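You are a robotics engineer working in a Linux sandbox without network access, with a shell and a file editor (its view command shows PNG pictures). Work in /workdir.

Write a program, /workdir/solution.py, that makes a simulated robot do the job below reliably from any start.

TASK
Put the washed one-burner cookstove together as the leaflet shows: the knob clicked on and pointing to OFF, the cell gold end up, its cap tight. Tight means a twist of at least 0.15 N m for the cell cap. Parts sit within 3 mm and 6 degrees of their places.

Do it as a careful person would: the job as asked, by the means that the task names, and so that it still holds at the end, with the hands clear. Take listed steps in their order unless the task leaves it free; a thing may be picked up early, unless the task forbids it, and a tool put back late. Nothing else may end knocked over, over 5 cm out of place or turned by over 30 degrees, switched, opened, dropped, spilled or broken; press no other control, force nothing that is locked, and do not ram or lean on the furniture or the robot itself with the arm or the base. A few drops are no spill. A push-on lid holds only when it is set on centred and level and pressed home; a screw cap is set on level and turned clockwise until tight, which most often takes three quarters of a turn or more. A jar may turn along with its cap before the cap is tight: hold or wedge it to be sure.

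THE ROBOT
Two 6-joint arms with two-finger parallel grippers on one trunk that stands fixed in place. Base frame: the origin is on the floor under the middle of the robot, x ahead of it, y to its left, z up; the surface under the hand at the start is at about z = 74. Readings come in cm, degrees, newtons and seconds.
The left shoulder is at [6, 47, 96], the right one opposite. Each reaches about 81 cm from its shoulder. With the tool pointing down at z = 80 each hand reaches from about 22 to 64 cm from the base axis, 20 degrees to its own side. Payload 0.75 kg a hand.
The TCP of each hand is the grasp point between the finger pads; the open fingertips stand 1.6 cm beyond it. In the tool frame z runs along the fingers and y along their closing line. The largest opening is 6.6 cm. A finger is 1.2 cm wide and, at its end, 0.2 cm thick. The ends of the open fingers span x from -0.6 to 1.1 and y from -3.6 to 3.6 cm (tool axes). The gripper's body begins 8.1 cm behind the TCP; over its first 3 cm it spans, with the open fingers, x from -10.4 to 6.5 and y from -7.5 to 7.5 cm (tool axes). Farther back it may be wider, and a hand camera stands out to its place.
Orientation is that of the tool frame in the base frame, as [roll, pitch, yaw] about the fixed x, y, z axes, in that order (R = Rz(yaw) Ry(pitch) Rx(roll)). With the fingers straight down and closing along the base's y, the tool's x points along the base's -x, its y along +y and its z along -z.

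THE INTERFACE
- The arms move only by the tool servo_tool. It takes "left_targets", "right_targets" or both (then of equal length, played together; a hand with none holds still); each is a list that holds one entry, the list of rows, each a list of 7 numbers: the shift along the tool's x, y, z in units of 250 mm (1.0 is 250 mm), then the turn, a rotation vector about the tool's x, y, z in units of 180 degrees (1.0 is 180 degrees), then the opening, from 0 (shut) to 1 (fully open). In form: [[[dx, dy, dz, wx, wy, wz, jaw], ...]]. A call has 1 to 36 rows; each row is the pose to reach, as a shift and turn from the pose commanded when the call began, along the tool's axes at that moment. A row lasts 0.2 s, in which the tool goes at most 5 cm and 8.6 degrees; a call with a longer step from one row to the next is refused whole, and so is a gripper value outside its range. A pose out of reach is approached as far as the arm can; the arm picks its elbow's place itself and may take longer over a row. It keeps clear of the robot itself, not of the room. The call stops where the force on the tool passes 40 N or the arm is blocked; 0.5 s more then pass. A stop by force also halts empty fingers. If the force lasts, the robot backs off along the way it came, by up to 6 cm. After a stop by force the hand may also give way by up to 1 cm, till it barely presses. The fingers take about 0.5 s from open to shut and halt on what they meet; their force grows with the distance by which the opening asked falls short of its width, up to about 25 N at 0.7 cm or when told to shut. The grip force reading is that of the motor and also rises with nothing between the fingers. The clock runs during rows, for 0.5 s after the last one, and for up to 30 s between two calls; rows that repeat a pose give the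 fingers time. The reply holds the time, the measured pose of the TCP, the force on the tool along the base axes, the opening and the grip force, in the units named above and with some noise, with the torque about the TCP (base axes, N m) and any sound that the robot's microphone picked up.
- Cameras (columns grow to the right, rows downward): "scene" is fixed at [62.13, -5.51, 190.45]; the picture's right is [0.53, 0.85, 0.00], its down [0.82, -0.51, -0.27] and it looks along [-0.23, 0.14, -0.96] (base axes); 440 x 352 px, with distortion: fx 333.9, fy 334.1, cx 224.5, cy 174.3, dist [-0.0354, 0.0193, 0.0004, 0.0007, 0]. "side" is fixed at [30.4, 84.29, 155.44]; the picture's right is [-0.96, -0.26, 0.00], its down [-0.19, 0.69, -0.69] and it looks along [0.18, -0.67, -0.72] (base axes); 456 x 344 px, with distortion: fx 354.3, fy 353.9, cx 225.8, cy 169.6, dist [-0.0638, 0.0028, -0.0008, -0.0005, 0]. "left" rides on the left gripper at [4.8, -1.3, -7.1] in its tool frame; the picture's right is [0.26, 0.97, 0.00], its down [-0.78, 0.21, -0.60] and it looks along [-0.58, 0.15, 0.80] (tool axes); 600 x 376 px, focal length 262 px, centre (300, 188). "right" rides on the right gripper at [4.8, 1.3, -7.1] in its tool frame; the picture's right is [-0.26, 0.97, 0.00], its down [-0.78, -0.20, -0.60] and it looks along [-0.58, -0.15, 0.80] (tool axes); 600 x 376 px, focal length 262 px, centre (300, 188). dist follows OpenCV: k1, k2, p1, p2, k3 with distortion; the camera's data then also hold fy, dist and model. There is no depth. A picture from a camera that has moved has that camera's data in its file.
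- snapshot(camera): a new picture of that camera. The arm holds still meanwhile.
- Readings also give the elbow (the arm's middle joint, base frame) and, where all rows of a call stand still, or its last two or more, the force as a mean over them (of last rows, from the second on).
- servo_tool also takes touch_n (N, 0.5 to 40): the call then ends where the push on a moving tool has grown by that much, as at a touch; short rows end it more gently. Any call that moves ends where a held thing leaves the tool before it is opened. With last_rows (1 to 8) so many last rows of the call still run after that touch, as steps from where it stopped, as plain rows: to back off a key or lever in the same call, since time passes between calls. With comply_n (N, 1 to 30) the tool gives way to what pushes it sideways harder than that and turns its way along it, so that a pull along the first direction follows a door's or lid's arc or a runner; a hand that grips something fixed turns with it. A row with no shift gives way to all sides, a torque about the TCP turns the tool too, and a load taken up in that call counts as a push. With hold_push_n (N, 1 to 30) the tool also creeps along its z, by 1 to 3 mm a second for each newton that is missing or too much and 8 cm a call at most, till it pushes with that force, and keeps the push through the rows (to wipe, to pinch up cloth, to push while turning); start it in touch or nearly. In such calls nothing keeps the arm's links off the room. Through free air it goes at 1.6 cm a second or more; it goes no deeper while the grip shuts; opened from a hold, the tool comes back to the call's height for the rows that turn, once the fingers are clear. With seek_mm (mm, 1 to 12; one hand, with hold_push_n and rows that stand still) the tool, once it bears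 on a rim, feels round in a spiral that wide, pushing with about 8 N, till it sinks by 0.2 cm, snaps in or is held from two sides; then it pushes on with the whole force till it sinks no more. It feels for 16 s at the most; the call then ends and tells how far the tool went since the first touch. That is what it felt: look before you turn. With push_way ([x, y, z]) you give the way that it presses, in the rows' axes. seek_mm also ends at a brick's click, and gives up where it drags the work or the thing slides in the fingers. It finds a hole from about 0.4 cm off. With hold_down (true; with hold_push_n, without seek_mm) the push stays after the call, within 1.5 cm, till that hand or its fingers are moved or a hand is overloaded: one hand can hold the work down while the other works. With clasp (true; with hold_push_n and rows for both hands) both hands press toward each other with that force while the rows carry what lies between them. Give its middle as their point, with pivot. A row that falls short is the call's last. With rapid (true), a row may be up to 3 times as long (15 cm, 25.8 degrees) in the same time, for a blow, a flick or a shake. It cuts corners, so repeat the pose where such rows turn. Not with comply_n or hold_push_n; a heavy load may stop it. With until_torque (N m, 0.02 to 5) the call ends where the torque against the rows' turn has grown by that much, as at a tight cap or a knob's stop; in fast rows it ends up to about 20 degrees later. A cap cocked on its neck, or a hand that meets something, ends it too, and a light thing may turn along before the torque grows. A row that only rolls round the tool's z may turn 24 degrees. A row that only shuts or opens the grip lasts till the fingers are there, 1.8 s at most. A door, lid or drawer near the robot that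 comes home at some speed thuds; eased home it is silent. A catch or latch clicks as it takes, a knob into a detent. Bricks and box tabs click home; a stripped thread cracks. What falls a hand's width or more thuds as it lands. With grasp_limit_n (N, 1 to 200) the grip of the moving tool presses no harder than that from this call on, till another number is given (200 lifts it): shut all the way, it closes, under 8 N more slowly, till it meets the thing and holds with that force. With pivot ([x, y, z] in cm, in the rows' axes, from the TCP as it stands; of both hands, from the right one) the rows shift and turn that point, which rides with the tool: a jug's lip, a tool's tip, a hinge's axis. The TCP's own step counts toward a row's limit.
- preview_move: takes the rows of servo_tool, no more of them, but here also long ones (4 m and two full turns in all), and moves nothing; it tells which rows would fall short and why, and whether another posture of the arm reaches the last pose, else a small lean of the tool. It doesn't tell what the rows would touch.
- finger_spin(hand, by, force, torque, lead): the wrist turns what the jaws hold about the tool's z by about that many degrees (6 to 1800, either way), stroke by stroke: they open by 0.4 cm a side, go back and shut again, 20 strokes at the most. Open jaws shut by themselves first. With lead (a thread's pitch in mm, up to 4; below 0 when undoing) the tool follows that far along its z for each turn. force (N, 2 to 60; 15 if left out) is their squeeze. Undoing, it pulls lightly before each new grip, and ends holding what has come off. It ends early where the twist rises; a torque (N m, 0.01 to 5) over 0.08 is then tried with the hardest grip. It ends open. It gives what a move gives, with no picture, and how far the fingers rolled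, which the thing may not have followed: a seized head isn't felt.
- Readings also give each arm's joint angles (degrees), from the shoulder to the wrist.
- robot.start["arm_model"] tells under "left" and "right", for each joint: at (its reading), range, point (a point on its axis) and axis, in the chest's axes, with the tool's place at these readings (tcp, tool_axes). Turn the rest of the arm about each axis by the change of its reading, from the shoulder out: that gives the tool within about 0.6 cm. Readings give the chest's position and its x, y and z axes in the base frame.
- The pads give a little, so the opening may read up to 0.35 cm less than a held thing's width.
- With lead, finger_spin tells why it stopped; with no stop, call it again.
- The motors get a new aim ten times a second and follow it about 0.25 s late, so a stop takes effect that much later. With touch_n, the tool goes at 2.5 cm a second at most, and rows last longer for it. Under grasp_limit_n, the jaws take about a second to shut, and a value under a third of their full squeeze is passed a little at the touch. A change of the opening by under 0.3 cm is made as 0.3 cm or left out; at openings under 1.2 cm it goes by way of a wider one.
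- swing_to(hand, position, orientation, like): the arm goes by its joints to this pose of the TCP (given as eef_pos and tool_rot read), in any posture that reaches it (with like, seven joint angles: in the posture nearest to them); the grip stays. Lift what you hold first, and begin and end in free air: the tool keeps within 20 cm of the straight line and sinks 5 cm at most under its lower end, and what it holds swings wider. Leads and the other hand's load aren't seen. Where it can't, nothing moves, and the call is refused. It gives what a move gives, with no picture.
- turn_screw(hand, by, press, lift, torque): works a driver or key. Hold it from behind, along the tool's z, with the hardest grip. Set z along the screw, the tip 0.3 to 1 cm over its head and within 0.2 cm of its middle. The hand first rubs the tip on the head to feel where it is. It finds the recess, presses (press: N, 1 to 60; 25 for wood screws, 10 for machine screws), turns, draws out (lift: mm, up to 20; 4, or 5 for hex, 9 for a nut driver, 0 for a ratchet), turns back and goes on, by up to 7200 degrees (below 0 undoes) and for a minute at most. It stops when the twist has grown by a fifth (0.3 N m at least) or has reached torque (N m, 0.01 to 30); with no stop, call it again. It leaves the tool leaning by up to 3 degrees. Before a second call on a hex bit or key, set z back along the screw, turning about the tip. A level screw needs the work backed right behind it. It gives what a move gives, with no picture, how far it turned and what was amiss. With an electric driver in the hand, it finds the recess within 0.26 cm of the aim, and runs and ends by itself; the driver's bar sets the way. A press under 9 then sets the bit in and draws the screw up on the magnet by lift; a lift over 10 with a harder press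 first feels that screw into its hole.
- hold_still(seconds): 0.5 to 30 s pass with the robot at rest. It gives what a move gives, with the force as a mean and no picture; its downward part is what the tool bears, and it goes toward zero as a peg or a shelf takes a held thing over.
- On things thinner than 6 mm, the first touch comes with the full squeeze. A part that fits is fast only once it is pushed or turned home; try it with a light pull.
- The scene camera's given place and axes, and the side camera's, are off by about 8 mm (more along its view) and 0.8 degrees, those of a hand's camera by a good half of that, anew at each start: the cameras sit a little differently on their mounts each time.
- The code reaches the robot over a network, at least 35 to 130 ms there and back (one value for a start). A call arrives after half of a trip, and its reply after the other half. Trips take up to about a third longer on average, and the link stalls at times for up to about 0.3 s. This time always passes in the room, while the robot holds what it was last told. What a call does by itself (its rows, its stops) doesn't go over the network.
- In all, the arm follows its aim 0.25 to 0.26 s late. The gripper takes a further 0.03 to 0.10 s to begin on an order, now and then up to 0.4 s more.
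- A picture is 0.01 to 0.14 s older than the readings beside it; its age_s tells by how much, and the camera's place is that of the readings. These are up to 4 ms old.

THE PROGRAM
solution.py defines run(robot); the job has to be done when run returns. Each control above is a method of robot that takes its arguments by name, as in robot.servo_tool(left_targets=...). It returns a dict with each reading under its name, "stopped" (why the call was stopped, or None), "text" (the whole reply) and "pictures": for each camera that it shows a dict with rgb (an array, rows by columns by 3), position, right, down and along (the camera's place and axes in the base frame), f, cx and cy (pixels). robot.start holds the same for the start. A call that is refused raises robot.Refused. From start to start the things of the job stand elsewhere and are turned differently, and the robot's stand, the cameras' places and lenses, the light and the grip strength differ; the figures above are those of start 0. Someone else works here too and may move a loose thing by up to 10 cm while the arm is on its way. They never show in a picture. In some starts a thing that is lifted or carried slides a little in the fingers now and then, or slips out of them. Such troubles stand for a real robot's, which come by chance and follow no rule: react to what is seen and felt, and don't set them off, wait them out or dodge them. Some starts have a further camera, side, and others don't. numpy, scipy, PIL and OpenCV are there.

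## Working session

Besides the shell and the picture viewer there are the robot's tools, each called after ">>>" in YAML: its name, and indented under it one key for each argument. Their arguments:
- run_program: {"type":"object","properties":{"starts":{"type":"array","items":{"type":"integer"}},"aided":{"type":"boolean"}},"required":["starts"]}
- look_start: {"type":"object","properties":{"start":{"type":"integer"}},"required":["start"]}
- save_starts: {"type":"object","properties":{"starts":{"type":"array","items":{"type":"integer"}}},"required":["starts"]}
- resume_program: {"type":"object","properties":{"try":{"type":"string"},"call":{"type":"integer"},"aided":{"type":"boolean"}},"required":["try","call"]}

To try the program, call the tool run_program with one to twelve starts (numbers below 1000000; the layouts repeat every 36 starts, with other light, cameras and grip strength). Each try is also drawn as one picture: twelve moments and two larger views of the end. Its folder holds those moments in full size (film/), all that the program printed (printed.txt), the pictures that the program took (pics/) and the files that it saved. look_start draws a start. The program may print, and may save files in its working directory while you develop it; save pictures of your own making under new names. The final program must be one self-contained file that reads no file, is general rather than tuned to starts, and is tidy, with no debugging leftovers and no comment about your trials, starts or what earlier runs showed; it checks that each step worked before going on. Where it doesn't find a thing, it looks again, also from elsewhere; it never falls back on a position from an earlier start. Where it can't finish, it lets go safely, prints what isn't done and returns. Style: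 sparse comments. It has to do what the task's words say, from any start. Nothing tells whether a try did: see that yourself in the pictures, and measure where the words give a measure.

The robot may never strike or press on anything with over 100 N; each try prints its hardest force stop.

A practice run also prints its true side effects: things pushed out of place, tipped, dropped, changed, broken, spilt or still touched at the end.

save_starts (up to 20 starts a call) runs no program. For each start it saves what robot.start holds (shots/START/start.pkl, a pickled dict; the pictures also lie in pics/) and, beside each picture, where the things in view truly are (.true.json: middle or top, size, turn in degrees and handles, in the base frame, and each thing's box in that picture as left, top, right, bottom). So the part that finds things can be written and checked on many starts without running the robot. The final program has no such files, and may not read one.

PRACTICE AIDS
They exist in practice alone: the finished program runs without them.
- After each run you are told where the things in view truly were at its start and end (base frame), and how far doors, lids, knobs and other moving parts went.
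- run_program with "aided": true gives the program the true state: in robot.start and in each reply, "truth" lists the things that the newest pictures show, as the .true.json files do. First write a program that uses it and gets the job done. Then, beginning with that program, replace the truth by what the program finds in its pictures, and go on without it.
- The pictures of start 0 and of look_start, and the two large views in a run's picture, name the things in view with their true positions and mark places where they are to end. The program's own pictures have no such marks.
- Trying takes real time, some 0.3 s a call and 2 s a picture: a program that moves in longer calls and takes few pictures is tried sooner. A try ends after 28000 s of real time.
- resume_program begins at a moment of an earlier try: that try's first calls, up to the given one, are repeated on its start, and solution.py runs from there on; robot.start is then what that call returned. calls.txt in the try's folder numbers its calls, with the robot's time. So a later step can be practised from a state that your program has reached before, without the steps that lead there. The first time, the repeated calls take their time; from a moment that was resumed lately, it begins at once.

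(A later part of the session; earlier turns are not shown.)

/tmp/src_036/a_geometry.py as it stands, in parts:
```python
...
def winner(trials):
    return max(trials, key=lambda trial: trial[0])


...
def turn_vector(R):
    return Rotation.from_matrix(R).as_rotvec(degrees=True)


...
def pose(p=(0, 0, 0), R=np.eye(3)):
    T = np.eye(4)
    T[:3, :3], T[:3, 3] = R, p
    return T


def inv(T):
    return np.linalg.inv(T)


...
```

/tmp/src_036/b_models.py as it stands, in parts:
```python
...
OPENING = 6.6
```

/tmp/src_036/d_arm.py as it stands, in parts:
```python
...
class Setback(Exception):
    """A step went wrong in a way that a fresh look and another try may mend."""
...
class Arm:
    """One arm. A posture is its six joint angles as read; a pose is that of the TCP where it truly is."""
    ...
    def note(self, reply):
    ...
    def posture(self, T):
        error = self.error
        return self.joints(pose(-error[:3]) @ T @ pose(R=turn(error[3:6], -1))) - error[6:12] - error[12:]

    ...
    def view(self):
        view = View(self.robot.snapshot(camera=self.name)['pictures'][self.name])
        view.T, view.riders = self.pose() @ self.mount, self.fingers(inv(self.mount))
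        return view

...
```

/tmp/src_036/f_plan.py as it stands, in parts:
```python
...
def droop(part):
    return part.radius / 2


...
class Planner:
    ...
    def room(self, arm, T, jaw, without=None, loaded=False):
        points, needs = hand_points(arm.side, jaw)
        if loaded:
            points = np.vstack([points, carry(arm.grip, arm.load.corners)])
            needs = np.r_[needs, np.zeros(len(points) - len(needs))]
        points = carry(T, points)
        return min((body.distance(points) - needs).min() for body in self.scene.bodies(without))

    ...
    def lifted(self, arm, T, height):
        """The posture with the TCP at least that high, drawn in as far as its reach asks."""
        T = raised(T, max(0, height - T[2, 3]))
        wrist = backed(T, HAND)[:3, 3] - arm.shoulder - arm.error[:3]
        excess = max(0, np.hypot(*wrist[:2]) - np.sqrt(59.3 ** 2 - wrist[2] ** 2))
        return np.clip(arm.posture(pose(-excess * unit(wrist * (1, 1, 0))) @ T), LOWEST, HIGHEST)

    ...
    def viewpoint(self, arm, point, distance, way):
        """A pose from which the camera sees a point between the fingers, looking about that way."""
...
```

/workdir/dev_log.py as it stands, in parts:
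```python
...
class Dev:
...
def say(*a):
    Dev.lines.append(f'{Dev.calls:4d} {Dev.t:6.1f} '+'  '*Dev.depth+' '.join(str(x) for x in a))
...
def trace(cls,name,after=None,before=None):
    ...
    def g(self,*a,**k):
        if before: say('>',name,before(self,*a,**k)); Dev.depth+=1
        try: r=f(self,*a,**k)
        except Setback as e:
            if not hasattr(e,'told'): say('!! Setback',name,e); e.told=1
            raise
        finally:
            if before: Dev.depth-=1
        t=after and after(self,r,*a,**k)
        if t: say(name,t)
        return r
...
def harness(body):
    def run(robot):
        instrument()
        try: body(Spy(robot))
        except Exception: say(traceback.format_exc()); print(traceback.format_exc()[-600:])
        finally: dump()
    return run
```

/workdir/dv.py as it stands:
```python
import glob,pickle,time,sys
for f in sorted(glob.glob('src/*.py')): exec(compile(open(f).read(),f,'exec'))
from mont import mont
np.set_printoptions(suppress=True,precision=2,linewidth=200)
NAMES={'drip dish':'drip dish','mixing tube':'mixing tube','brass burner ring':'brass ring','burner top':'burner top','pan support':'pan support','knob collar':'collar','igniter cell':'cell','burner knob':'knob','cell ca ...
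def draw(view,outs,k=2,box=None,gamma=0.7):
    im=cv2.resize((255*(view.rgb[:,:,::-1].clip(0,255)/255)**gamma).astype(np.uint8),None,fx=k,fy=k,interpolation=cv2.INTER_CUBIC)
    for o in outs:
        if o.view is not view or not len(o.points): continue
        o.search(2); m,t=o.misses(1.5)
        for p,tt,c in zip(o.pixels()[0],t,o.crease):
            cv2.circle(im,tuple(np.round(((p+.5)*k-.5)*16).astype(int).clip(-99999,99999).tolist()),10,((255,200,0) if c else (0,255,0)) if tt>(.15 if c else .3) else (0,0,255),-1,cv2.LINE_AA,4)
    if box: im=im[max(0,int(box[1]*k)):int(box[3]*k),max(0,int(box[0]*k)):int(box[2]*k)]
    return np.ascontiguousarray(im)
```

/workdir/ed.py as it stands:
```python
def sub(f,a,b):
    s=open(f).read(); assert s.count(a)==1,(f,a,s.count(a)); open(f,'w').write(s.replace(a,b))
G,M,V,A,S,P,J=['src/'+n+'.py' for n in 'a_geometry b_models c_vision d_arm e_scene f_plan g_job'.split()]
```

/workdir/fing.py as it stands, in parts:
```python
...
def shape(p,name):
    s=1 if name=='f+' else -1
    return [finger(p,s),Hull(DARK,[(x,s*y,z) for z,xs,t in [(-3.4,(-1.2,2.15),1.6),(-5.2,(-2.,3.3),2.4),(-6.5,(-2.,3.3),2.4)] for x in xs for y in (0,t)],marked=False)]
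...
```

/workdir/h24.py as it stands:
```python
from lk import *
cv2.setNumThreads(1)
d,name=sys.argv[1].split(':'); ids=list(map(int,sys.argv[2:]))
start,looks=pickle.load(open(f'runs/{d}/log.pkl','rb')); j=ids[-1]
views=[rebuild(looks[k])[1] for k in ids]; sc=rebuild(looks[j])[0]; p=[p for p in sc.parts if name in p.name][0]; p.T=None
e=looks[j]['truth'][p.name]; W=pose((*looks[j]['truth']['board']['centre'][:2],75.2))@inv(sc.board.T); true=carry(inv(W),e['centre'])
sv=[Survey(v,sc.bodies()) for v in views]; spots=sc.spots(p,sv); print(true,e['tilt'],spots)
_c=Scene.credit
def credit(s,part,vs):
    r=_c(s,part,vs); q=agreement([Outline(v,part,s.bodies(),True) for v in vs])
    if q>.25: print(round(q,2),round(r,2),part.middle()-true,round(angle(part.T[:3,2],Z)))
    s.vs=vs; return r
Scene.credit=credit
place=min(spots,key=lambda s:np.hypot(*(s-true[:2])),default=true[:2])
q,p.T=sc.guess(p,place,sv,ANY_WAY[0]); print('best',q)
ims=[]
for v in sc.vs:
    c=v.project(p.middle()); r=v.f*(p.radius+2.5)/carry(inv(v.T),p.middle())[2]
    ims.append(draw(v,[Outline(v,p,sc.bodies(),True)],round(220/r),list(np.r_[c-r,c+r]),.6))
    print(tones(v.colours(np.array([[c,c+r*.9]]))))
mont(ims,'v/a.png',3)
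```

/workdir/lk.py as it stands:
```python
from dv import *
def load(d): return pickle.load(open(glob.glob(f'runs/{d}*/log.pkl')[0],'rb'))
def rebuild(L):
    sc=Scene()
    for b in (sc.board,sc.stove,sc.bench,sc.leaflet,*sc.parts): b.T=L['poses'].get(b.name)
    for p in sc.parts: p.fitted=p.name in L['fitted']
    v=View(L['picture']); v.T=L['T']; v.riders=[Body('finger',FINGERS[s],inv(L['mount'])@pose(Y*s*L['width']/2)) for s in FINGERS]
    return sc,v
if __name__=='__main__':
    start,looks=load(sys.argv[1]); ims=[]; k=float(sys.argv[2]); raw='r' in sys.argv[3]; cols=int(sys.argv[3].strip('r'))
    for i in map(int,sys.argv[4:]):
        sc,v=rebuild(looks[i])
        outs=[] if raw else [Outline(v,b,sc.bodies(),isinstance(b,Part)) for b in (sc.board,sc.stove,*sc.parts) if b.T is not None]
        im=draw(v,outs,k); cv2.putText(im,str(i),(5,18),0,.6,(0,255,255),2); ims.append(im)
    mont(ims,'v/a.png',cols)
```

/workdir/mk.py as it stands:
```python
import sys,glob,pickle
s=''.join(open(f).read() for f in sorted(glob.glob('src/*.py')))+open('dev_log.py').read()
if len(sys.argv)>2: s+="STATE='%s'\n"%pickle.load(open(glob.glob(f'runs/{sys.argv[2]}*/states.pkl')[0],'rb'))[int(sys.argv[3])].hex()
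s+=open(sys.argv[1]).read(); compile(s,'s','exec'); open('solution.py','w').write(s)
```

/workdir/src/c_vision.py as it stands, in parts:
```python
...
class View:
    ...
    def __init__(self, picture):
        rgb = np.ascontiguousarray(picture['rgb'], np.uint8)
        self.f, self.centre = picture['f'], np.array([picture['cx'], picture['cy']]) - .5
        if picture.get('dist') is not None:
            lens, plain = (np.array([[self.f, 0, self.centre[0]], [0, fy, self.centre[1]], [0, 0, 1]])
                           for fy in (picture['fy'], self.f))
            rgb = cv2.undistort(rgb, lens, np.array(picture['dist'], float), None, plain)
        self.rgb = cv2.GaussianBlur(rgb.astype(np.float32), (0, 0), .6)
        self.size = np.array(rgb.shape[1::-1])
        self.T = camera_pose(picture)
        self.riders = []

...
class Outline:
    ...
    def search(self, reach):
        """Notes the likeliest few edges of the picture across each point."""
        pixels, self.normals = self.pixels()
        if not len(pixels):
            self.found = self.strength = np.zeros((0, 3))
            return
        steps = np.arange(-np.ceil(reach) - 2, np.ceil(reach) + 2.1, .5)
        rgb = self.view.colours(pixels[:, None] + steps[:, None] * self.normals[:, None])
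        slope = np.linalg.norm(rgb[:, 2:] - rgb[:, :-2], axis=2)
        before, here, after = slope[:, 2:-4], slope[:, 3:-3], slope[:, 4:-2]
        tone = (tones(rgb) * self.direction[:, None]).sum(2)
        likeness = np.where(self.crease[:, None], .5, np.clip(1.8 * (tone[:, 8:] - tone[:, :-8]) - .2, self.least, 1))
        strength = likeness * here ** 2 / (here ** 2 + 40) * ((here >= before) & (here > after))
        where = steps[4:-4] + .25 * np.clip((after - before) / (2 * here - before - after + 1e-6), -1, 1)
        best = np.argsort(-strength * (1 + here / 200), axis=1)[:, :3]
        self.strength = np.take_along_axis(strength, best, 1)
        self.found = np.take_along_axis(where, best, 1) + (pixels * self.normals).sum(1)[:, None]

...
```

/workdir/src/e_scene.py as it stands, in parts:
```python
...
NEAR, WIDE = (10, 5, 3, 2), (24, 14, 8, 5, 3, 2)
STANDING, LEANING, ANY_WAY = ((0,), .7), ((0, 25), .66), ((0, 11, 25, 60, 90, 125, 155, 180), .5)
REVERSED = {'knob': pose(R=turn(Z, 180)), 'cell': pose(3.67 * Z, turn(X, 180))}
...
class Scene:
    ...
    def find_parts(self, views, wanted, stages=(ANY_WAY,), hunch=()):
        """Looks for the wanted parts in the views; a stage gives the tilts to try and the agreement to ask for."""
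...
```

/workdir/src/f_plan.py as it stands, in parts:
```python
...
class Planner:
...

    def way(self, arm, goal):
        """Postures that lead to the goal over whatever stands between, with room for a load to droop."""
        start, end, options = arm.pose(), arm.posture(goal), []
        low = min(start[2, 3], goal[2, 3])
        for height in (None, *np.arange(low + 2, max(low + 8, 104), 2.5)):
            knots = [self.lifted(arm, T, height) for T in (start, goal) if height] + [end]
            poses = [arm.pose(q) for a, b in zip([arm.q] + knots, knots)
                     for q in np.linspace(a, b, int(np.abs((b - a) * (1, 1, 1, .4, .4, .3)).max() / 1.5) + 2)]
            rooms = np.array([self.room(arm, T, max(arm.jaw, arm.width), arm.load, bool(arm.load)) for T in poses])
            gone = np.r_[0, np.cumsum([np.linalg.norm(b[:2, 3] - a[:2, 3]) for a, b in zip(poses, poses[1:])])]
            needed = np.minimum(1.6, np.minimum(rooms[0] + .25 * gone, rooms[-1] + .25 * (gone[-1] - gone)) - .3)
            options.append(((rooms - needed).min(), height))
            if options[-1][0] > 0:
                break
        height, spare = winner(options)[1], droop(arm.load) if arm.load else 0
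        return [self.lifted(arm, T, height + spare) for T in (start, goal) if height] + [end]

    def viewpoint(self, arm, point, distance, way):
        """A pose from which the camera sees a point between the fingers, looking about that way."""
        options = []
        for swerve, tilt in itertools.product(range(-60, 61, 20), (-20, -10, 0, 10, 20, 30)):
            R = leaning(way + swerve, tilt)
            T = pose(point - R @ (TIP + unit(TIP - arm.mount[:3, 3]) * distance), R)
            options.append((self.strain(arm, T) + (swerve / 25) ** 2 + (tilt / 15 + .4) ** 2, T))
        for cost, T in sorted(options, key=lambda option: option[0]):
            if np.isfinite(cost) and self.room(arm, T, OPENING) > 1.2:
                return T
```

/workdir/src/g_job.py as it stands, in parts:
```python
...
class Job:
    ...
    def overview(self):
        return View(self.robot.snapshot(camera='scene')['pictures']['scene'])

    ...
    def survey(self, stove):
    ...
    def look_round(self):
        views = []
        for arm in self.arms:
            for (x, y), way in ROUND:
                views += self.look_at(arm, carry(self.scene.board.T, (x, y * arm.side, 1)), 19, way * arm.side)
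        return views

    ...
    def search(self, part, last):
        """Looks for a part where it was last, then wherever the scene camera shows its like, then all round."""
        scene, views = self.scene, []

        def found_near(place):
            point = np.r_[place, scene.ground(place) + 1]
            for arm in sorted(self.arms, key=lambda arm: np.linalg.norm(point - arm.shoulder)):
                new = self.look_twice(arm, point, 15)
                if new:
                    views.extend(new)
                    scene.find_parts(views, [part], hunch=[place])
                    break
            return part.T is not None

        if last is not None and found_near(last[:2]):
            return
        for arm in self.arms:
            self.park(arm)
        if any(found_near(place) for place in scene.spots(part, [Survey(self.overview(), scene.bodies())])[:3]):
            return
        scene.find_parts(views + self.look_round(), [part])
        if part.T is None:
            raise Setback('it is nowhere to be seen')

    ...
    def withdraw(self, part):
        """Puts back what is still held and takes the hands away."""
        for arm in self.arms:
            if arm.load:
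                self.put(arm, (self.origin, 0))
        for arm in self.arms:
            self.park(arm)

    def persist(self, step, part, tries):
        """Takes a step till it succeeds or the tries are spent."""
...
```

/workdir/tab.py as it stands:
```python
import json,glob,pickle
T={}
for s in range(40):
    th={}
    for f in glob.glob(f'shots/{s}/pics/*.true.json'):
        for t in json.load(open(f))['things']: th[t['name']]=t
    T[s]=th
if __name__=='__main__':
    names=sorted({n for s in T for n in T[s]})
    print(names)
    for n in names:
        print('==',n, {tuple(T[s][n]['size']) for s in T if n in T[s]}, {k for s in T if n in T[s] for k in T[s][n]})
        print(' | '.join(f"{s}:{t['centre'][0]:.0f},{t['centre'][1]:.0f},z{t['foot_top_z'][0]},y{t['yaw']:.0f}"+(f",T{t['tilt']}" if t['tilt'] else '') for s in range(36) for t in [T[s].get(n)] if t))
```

```bash
cd /workdir && export OMP_NUM_THREADS=1 && python3 sv.py 039_start229 039_start213 035_start204 033_start152 039_start222 033_start165 && cat > e4.py <<'EOF'
from ed import *
sub(V,"""        self.size = np.array(rgb.shape[1::-1])
""","""        fine, coarse = (np.percentile(np.linalg.norm(self.rgb[:, gap:] - self.rgb[:, :-gap], axis=2), rank)
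                        for gap, rank in ((1, 99.8), (6, 99.4)))
        self.faint_slope = min(13.7 * fine / (coarse + 1e-6) + .01, 6.3)
        self.size = np.array(rgb.shape[1::-1])
""")
sub(V,"(here ** 2 + 40)","(here ** 2 + self.view.faint_slope ** 2)")
EOF
python3 e4.py; echo; python3 sv.py 039_start229 039_start213 035_start204 033_start152 039_start222 033_start165; python3 h24.py 039_start229:tube 22 23
```

```text
039_start229 dish 82/37 tube 60/30 ring 66/19  top 69/46 port 73/21 llar 83/ 0 knob 70/41 cell 72/25 cap 63/51 71s
039_start213 dish 91/28 tube 85/29 ring 78/20  top 68/60 port 84/21 llar 82/ 0 knob 73/37 cell 75/23 cap 76/54 21s
035_start204 dish 90/46 tube 84/31 ring 71/23  top 78/50 port 78/31 llar 87/ 0 knob 71/44 cell 90/20 cap 77/58 25s
033_start152 dish 83/42 tube 60/39 ring 73/ 0  top 63/56 port 73/13 llar 89/ 0 knob 73/32 cell 76/25 cap 73/48 60s
039_start222 dish 84/34 tube 73/30 ring 78/ 0  top 73/58 port 81/25 llar 80/ 0 knob 62/44 cell 77/24 cap 72/57 67s
033_start165 dish 92/ 3 tube 73/27 ring 79/ 0  top 73/62 port 83/19 llar 87/ 0 knob 74/34 cell 77/41 cap 71/48 26s

039_start229 dish 83/40 tube 66/44 ring 69/21  top 73/45 port 76/26 llar 84/ 0 knob 70/40 cell 74/29 cap 64/52 68s
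039_start213 dish 89/29 tube 88/31 ring 80/21  top 72/56 port 86/23 llar 83/ 0 knob 74/39 cell 76/24 cap 76/57 19s
035_start204 dish 91/47 tube 86/32 ring 75/23  top 80/50 port 80/33 llar 87/ 0 knob 71/48 cell 90/19 cap 74/58 24s
033_start152 dish 83/42 tube 64/43 ring 78/ 0  top 66/56 port 75/14 llar 89/ 0 knob 73/35 cell 76/25 cap 73/53 60s
039_start222 dish 82/44 tube 77/32 ring 81/ 0  top 76/61 port 82/27 llar 82/ 0 knob 63/43 cell 78/27 cap 74/59 66s
033_start165 dish 92/ 3 tube 76/29 ring 83/ 0  top 77/59 port 85/21 llar 87/ 0 knob 74/34 cell 77/41 cap 71/52 26s
[51.78 35.96 76.1 ] 68 [array([51., 37.]), array([51., 34.])]
0.28 -0.02 [-1.03  0.82  0.8 ] 0
0.29 -0.07 [-1.3   1.07  1.  ] 13
0.29 -0.06 [-0.68  0.95  1.02] 16
0.29 -0.07 [-1.1   1.37  1.03] 26
0.28 -0.08 [-0.53  0.92  1.03] 19
0.48 0.25 [-0.01  0.05  0.05] 69
0.3 -0.06 [-1.09  1.03  0.36] 61
0.38 0.13 [-0.24  0.15  0.77] 90
0.26 -0.02 [-0.7   1.28  0.78] 90
0.29 -0.06 [-0.56  0.58  1.89] 122
0.25 -0.11 [-0.67  0.7   1.98] 139
0.28 -0.07 [-0.29  0.73  1.46] 165
0.26 -0.11 [-0.58  1.19  1.73] 156
best 0.511098012738057
[[[4.27 0.04 0.08]
  [3.98 0.04 0.08]]]
[[[ 4.51  0.04  0.07]
  [ 4.82 -0.    0.07]]]
```

```bash
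cd /workdir && cat > e5.py <<'EOF'
from ed import *
s=open(P).read(); a=s.index("    def way(self, arm, goal):"); b=s.index("    def viewpoint(")
s=s[:a]+'''    def leeway(self, arm, knots):
        """How much more room than it needs the hand has on its way through these postures."""
        poses = [arm.pose(q) for a, b in zip([arm.q] + knots, knots)
                 for q in np.linspace(a, b, int(np.abs((b - a) * (1, 1, 1, .4, .4, .3)).max() / 1.5) + 2)]
        rooms = np.array([self.room(arm, T, max(arm.jaw, arm.width), arm.load, bool(arm.load)) for T in poses])
        gone = np.r_[0, np.cumsum([np.linalg.norm(b[:2, 3] - a[:2, 3]) for a, b in zip(poses, poses[1:])])]
        return (rooms - np.minimum(1.6, np.minimum(rooms[0] + .25 * gone, rooms[-1] + .25 * (gone[-1] - gone)) - .3)).min()

    def way(self, arm, goal):
        """Postures that lead to the goal over whatever stands between; a load goes no higher than it has to."""
        start, spare = arm.pose(), droop(arm.load) if arm.load else 0
        low = min(start[2, 3], goal[2, 3])
        levels = np.arange(low + 2, max(low + 8, 104), 2.5)

        def knots(heights, more=0):
            return [self.lifted(arm, T, height + more) for T, height in zip((start, goal), heights)] + [arm.posture(goal)]

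        def first_clear(choices):
            options = []
            for heights in choices:
                options.append((self.leeway(arm, knots(heights)), heights))
                if options[-1][0] > 0:
                    break
            return winner(options)[1]

        heights = first_clear([(), *zip(levels, levels)])
        if arm.load and heights:
            heights = first_clear([(level, heights[1] + more) for level in levels[levels < heights[0]] for more in (0, 2.5)]
                                  + [heights])
        return knots(heights, spare)

'''+s[b:]
open(P,'w').write(s)
sub(J,"scene.find_parts(views + self.look_round(), [part])","scene.find_parts(views + self.look_round(), [part], (FAINT,))")
sub(S,"STANDING, LEANING, ANY_WAY = ((0,), .7), ((0, 25), .66), ((0, 11, 25, 60, 90, 125, 155, 180), .5)",
"TILTS = 0, 11, 25, 60, 90, 125, 155, 180\nSTANDING, LEANING, ANY_WAY, FAINT = ((0,), .7), ((0, 25), .66), (TILTS, .5), (TILTS, .42)")
EOF
python3 e5.py
cat > dev_drop.py <<'EOF'
class Drop: armed=None
_follow=Arm.follow
def follow(a,postures,**k):
    by=[f.name for f in traceback.extract_stack()]
    if Drop.armed is not None and a.load and 'bring' in by and 'sweep' in by and len(postures)>5:
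        n=max(1,int(Drop.armed*(len(postures)-2))); Drop.armed=None; part=a.load; send=a.send
        def cut(orders):
            orders=orders[:min(36,n+2)]; steps=[inv(a.ordered)@T for T in orders]
            rows=[[*(T[:3,3]/25).tolist(),*(turn_vector(T[:3,:3])/180).tolist(),float(i>=len(orders)-3)] for i,T in enumerate(steps)]
            a.note(a.robot.servo_tool(**{f'{a.name}_targets':[rows]})); a.ordered=orders[-1]; a.jaw=OPENING
        a.send=cut
        try: _follow(a,postures)
        finally: del a.send
        say('DROPPED',part.name,n,len(postures),part.T[:3,3])
        raise Setback('dropped')
    _follow(a,postures,**k)
Arm.follow=follow
def body(robot):
    global print
    print=lambda *a:None
    job=Job(robot); job.survey(job.scene.stove); rng=np.random.default_rng(int(job.scene.board.T[0,3]*1000)); skip=[]
    for p in job.scene.parts:
        if p.name in skip: continue
        Drop.armed=rng.uniform(0,1) if p.radius<5 or rng.uniform()<BIG else None
        ok=job.persist(job.install,p,5); job.overview(); e=Dev.truth[p.name]
        say('RESULT',p.name,ok,e['centre'],e['tilt'],'seen' if e['call']>=Dev.calls-12 else 'GONE')
        if not ok:
            job.persist(job.withdraw,p,3)
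            skip+={'drip dish':[],'mixing tube':['brass ring','burner top'],'brass ring':['burner top']}.get(p.name,[])
    job.withdraw(p)
BIG=.3
run=harness(body)
EOF
python3 mk.py dev_drop.py
```

```text
(no output)
```

>>> run_program:
  starts: [24,29,4,8,26,19]
  aided: true

```text
start 24: the program ran to its end; ended at 1499 s after 890 calls; force stops 0; side effects: gs cell on the floor; picture: runs/040_start24/film.png
truly, at the start (base frame, cm): drip dish middle [55.5, -26.3, 76.0], turned -96.0 degrees; mixing tube middle [34.0, 17.5, 78.1], turned -90.0 degrees; brass burner ring middle [34.4, 40.8, 75.6], turned 56.0 degrees; burner top middle [46.0, 38.8, 76.1], turned -89.0 degrees; pan support middle [50.5, 24.0, 78.7], turned -90.0 degrees; knob collar middle [38.5, -22.0, 76.3], turned -90.0 degrees; igniter cell middle [30.6, -45.5, 76.5], turned -127.0 degrees; burner knob middle [27.4, -8.7, 76.1], turned -154.0 degrees; cell cap middle [43.8, -42.7, 76.4], turned -54.0 degrees; one-burner stove body middle [46.2, -3.3, 79.9], turned -90.0 degrees; burner parts board middle [45.0, -2.0, 75.7], turned -90.0 degrees
truly, at the end (base frame, cm): drip dish middle [50.2, -2.1, 83.0], turned -96.0 degrees; mixing tube middle [50.3, -2.0, 82.9], turned -128.0 degrees; brass burner ring middle [50.2, -1.9, 86.1], turned -19.0 degrees; burner top middle [50.2, -1.9, 87.2], turned 47.0 degrees; pan support middle [50.4, -2.0, 85.7], turned 90.0 degrees; knob collar middle [36.3, 4.6, 82.6], turned -83.0 degrees; igniter cell middle [87.2, 19.3, 1.3], turned -129.0 degrees; burner knob middle [36.3, 4.6, 84.5], turned -90.0 degrees; cell cap middle [36.2, -9.4, 83.6], turned -25.0 degrees

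start 29: the program ran to its end; ended at 1269 s after 736 calls; force stops 0; side effects: none; picture: runs/040_start29/film.png
truly, at the start (base frame, cm): drip dish middle [57.0, -21.5, 76.0], turned -90.0 degrees; mixing tube middle [33.8, 20.8, 78.1], turned -122.0 degrees; brass burner ring middle [40.5, 47.3, 75.0], turned -144.0 degrees; burner top middle [36.5, 33.0, 76.1], turned 6.0 degrees; pan support middle [55.5, 29.0, 78.7], turned -90.0 degrees; knob collar middle [43.5, -17.0, 76.3], turned -90.0 degrees; igniter cell middle [34.1, -12.8, 77.7], turned 147.0 degrees; burner knob middle [45.2, -40.6, 75.4], turned 170.0 degrees; cell cap middle [36.4, -32.4, 76.4], turned -124.0 degrees; one-burner stove body middle [51.2, 1.8, 79.9], turned -90.0 degrees; burner parts board middle [50.0, 3.0, 75.7], turned -90.0 degrees
truly, at the end (base frame, cm): drip dish middle [55.3, 3.2, 83.0], turned -102.0 degrees; mixing tube middle [55.2, 3.0, 82.9], turned -57.0 degrees; brass burner ring middle [61.3, 18.6, 76.2], turned -120.0 degrees; burner top middle [36.5, 33.0, 76.1], turned 6.0 degrees; pan support middle [55.2, 3.0, 85.7], turned -90.0 degrees; knob collar middle [41.3, 9.6, 82.6], turned 161.0 degrees; igniter cell middle [13.7, -16.5, 5.9], turned 9.0 degrees; burner knob middle [41.2, 9.6, 84.5], turned -90.0 degrees; cell cap middle [41.2, -4.4, 83.6], turned -29.0 degrees

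start 4: the program ran to its end; ended at 1501 s after 719 calls; force stops 0; side effects: none; picture: runs/040_start4/film.png
truly, at the start (base frame, cm): drip dish middle [59.6, -34.1, 76.0], turned 85.0 degrees; mixing tube middle [39.0, 12.5, 78.1], turned -90.0 degrees; brass burner ring middle [34.4, 27.2, 76.2], turned 48.0 degrees; burner top middle [43.0, 32.1, 76.1], turned 74.0 degrees; pan support middle [55.5, 19.0, 78.7], turned -90.0 degrees; knob collar middle [43.5, -27.0, 76.3], turned -90.0 degrees; igniter cell middle [36.1, -36.0, 77.7], turned 117.0 degrees; burner knob middle [45.8, -35.8, 76.6], turned 3.0 degrees; cell cap middle [33.6, -29.3, 76.4], turned 81.0 degrees; one-burner stove body middle [51.2, -8.2, 79.9], turned -90.0 degrees; burner parts board middle [50.0, -7.0, 75.7], turned -90.0 degrees
truly, at the end (base frame, cm): drip dish middle [55.3, -7.0, 83.0], turned 97.0 degrees; mixing tube middle [55.2, -7.0, 82.9], turned 74.0 degrees; brass burner ring middle [55.3, -7.1, 86.1], turned 14.0 degrees; burner top middle [55.3, -7.1, 87.2], turned 169.0 degrees; pan support middle [53.5, 26.0, 78.7], turned 125.0 degrees; knob collar middle [41.3, -0.3, 82.6], turned -68.0 degrees; igniter cell middle [41.2, -14.4, 81.9], turned -143.0 degrees; burner knob middle [41.3, -0.4, 84.5], turned -89.0 degrees; cell cap middle [41.2, -14.4, 83.6], turned 55.0 degrees

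start 8: the program ran to its end; ended at 2184 s after 1058 calls; force stops 4, the hardest at 52 N; side effects: none; picture: runs/040_start8/film.png
truly, at the start (base frame, cm): drip dish middle [56.6, -27.7, 76.0], turned -95.0 degrees; mixing tube middle [29.2, 15.3, 78.1], turned 177.0 degrees; brass burner ring middle [30.4, 28.5, 76.2], turned -32.0 degrees; burner top middle [32.4, 41.1, 74.9], turned -132.0 degrees; pan support middle [50.5, 28.6, 78.7], turned 110.0 degrees; knob collar middle [38.5, -22.0, 76.3], turned -90.0 degrees; igniter cell middle [28.8, -18.8, 77.7], turned -53.0 degrees; burner knob middle [50.1, -44.3, 76.1], turned -12.0 degrees; cell cap middle [39.6, -33.0, 76.4], turned -166.0 degrees; one-burner stove body middle [46.2, -3.2, 79.9], turned -90.0 degrees; burner parts board middle [45.0, -2.0, 75.7], turned -90.0 degrees
truly, at the end (base frame, cm): drip dish middle [50.1, -1.9, 83.0], turned -78.0 degrees; mixing tube middle [50.1, -2.0, 82.9], turned -41.0 degrees; brass burner ring middle [50.2, -2.1, 86.1], turned -180.0 degrees; burner top middle [53.4, 41.2, 76.0], turned 151.0 degrees; pan support middle [43.1, 36.3, 78.7], turned -25.0 degrees; knob collar middle [36.1, 4.5, 82.6], turned -74.0 degrees; igniter cell middle [36.2, -9.6, 81.9], turned -46.0 degrees; burner knob middle [36.1, 4.4, 84.5], turned -84.0 degrees; cell cap middle [36.2, -9.6, 83.6], turned 178.0 degrees

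start 26: the program ran to its end; ended at 1322 s after 702 calls; force stops 0; side effects: none; picture: runs/040_start26/film.png
truly, at the start (base frame, cm): drip dish middle [54.5, -25.6, 76.0], turned 174.0 degrees; mixing tube middle [34.0, 27.5, 78.1], turned -90.0 degrees; brass burner ring middle [32.7, 38.2, 76.2], turned -179.0 degrees; burner top middle [45.8, 48.6, 76.1], turned -156.0 degrees; pan support middle [50.5, 34.0, 78.7], turned -90.0 degrees; knob collar middle [38.5, -12.0, 76.3], turned -90.0 degrees; igniter cell middle [29.0, 0.3, 77.7], turned 41.0 degrees; burner knob middle [41.6, -35.3, 75.4], turned 89.0 degrees; cell cap middle [28.8, -6.2, 76.4], turned -92.0 degrees; one-burner stove body middle [46.2, 6.8, 79.9], turned -90.0 degrees; burner parts board middle [45.0, 8.0, 75.7], turned -90.0 degrees
truly, at the end (base frame, cm): drip dish middle [50.2, 8.0, 83.0], turned -136.0 degrees; mixing tube middle [50.3, 7.9, 82.9], turned -101.0 degrees; brass burner ring middle [50.4, 7.9, 86.1], turned -170.0 degrees; burner top middle [50.4, 7.8, 87.2], turned -171.0 degrees; pan support middle [50.2, 7.9, 85.7], turned -90.0 degrees; knob collar middle [36.3, 14.4, 82.6], turned -148.0 degrees; igniter cell middle [36.3, 0.4, 81.9], turned 45.0 degrees; burner knob middle [36.2, 14.5, 84.5], turned -88.0 degrees; cell cap middle [36.3, 0.5, 83.6], turned 135.0 degrees; roti box handle middle [42.5, -74.5, 76.1], turned -90.0 degrees; one-burner stove body middle [46.3, 6.7, 79.9], turned -90.0 degrees; ghee pot middle [50.5, -77.5, 76.1], turned -90.0 degrees

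start 19: the program ran to its end; ended at 1010 s after 562 calls; force stops 0; side effects: none; picture: runs/040_start19/film.png
truly, at the start (base frame, cm): drip dish middle [56.5, -14.8, 76.0], turned -39.0 degrees; mixing tube middle [37.1, 31.3, 78.1], turned -177.0 degrees; brass burner ring middle [28.7, 41.4, 76.2], turned 119.0 degrees; burner top middle [37.3, 53.2, 76.1], turned 34.0 degrees; pan support middle [50.5, 39.0, 78.7], turned -90.0 degrees; knob collar middle [38.5, -7.0, 76.3], turned -90.0 degrees; igniter cell middle [33.1, -26.0, 77.7], turned -163.0 degrees; burner knob middle [35.3, -18.0, 76.6], turned -41.0 degrees; cell cap middle [40.6, -30.8, 75.2], turned 129.0 degrees; one-burner stove body middle [46.2, 11.8, 79.9], turned -90.0 degrees; burner parts board middle [45.0, 13.0, 75.7], turned -90.0 degrees
truly, at the end (base frame, cm): drip dish middle [50.3, 13.1, 83.0], turned -61.0 degrees; mixing tube middle [50.3, 13.0, 82.9], turned 179.0 degrees; brass burner ring middle [50.3, 13.0, 86.1], turned -170.0 degrees; burner top middle [50.3, 13.0, 87.2], turned -14.0 degrees; pan support middle [50.3, 12.9, 85.7], turned -90.0 degrees; knob collar middle [36.3, 19.5, 82.6], turned -150.0 degrees; igniter cell middle [36.3, 5.5, 81.9], turned -140.0 degrees; burner knob middle [36.2, 19.4, 84.5], turned -92.0 degrees; cell cap middle [36.2, 5.4, 83.6], turned -153.0 degrees; roti box handle middle [42.5, -69.5, 76.1], turned -90.0 degrees; one-burner stove body middle [46.2, 11.7, 79.9], turned -90.0 degrees; ghee pot middle [50.5, -72.5, 76.1], turned -90.0 degrees; burner parts board middle [45.0, 13.0, 75.7], turned -90.0 degrees
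```

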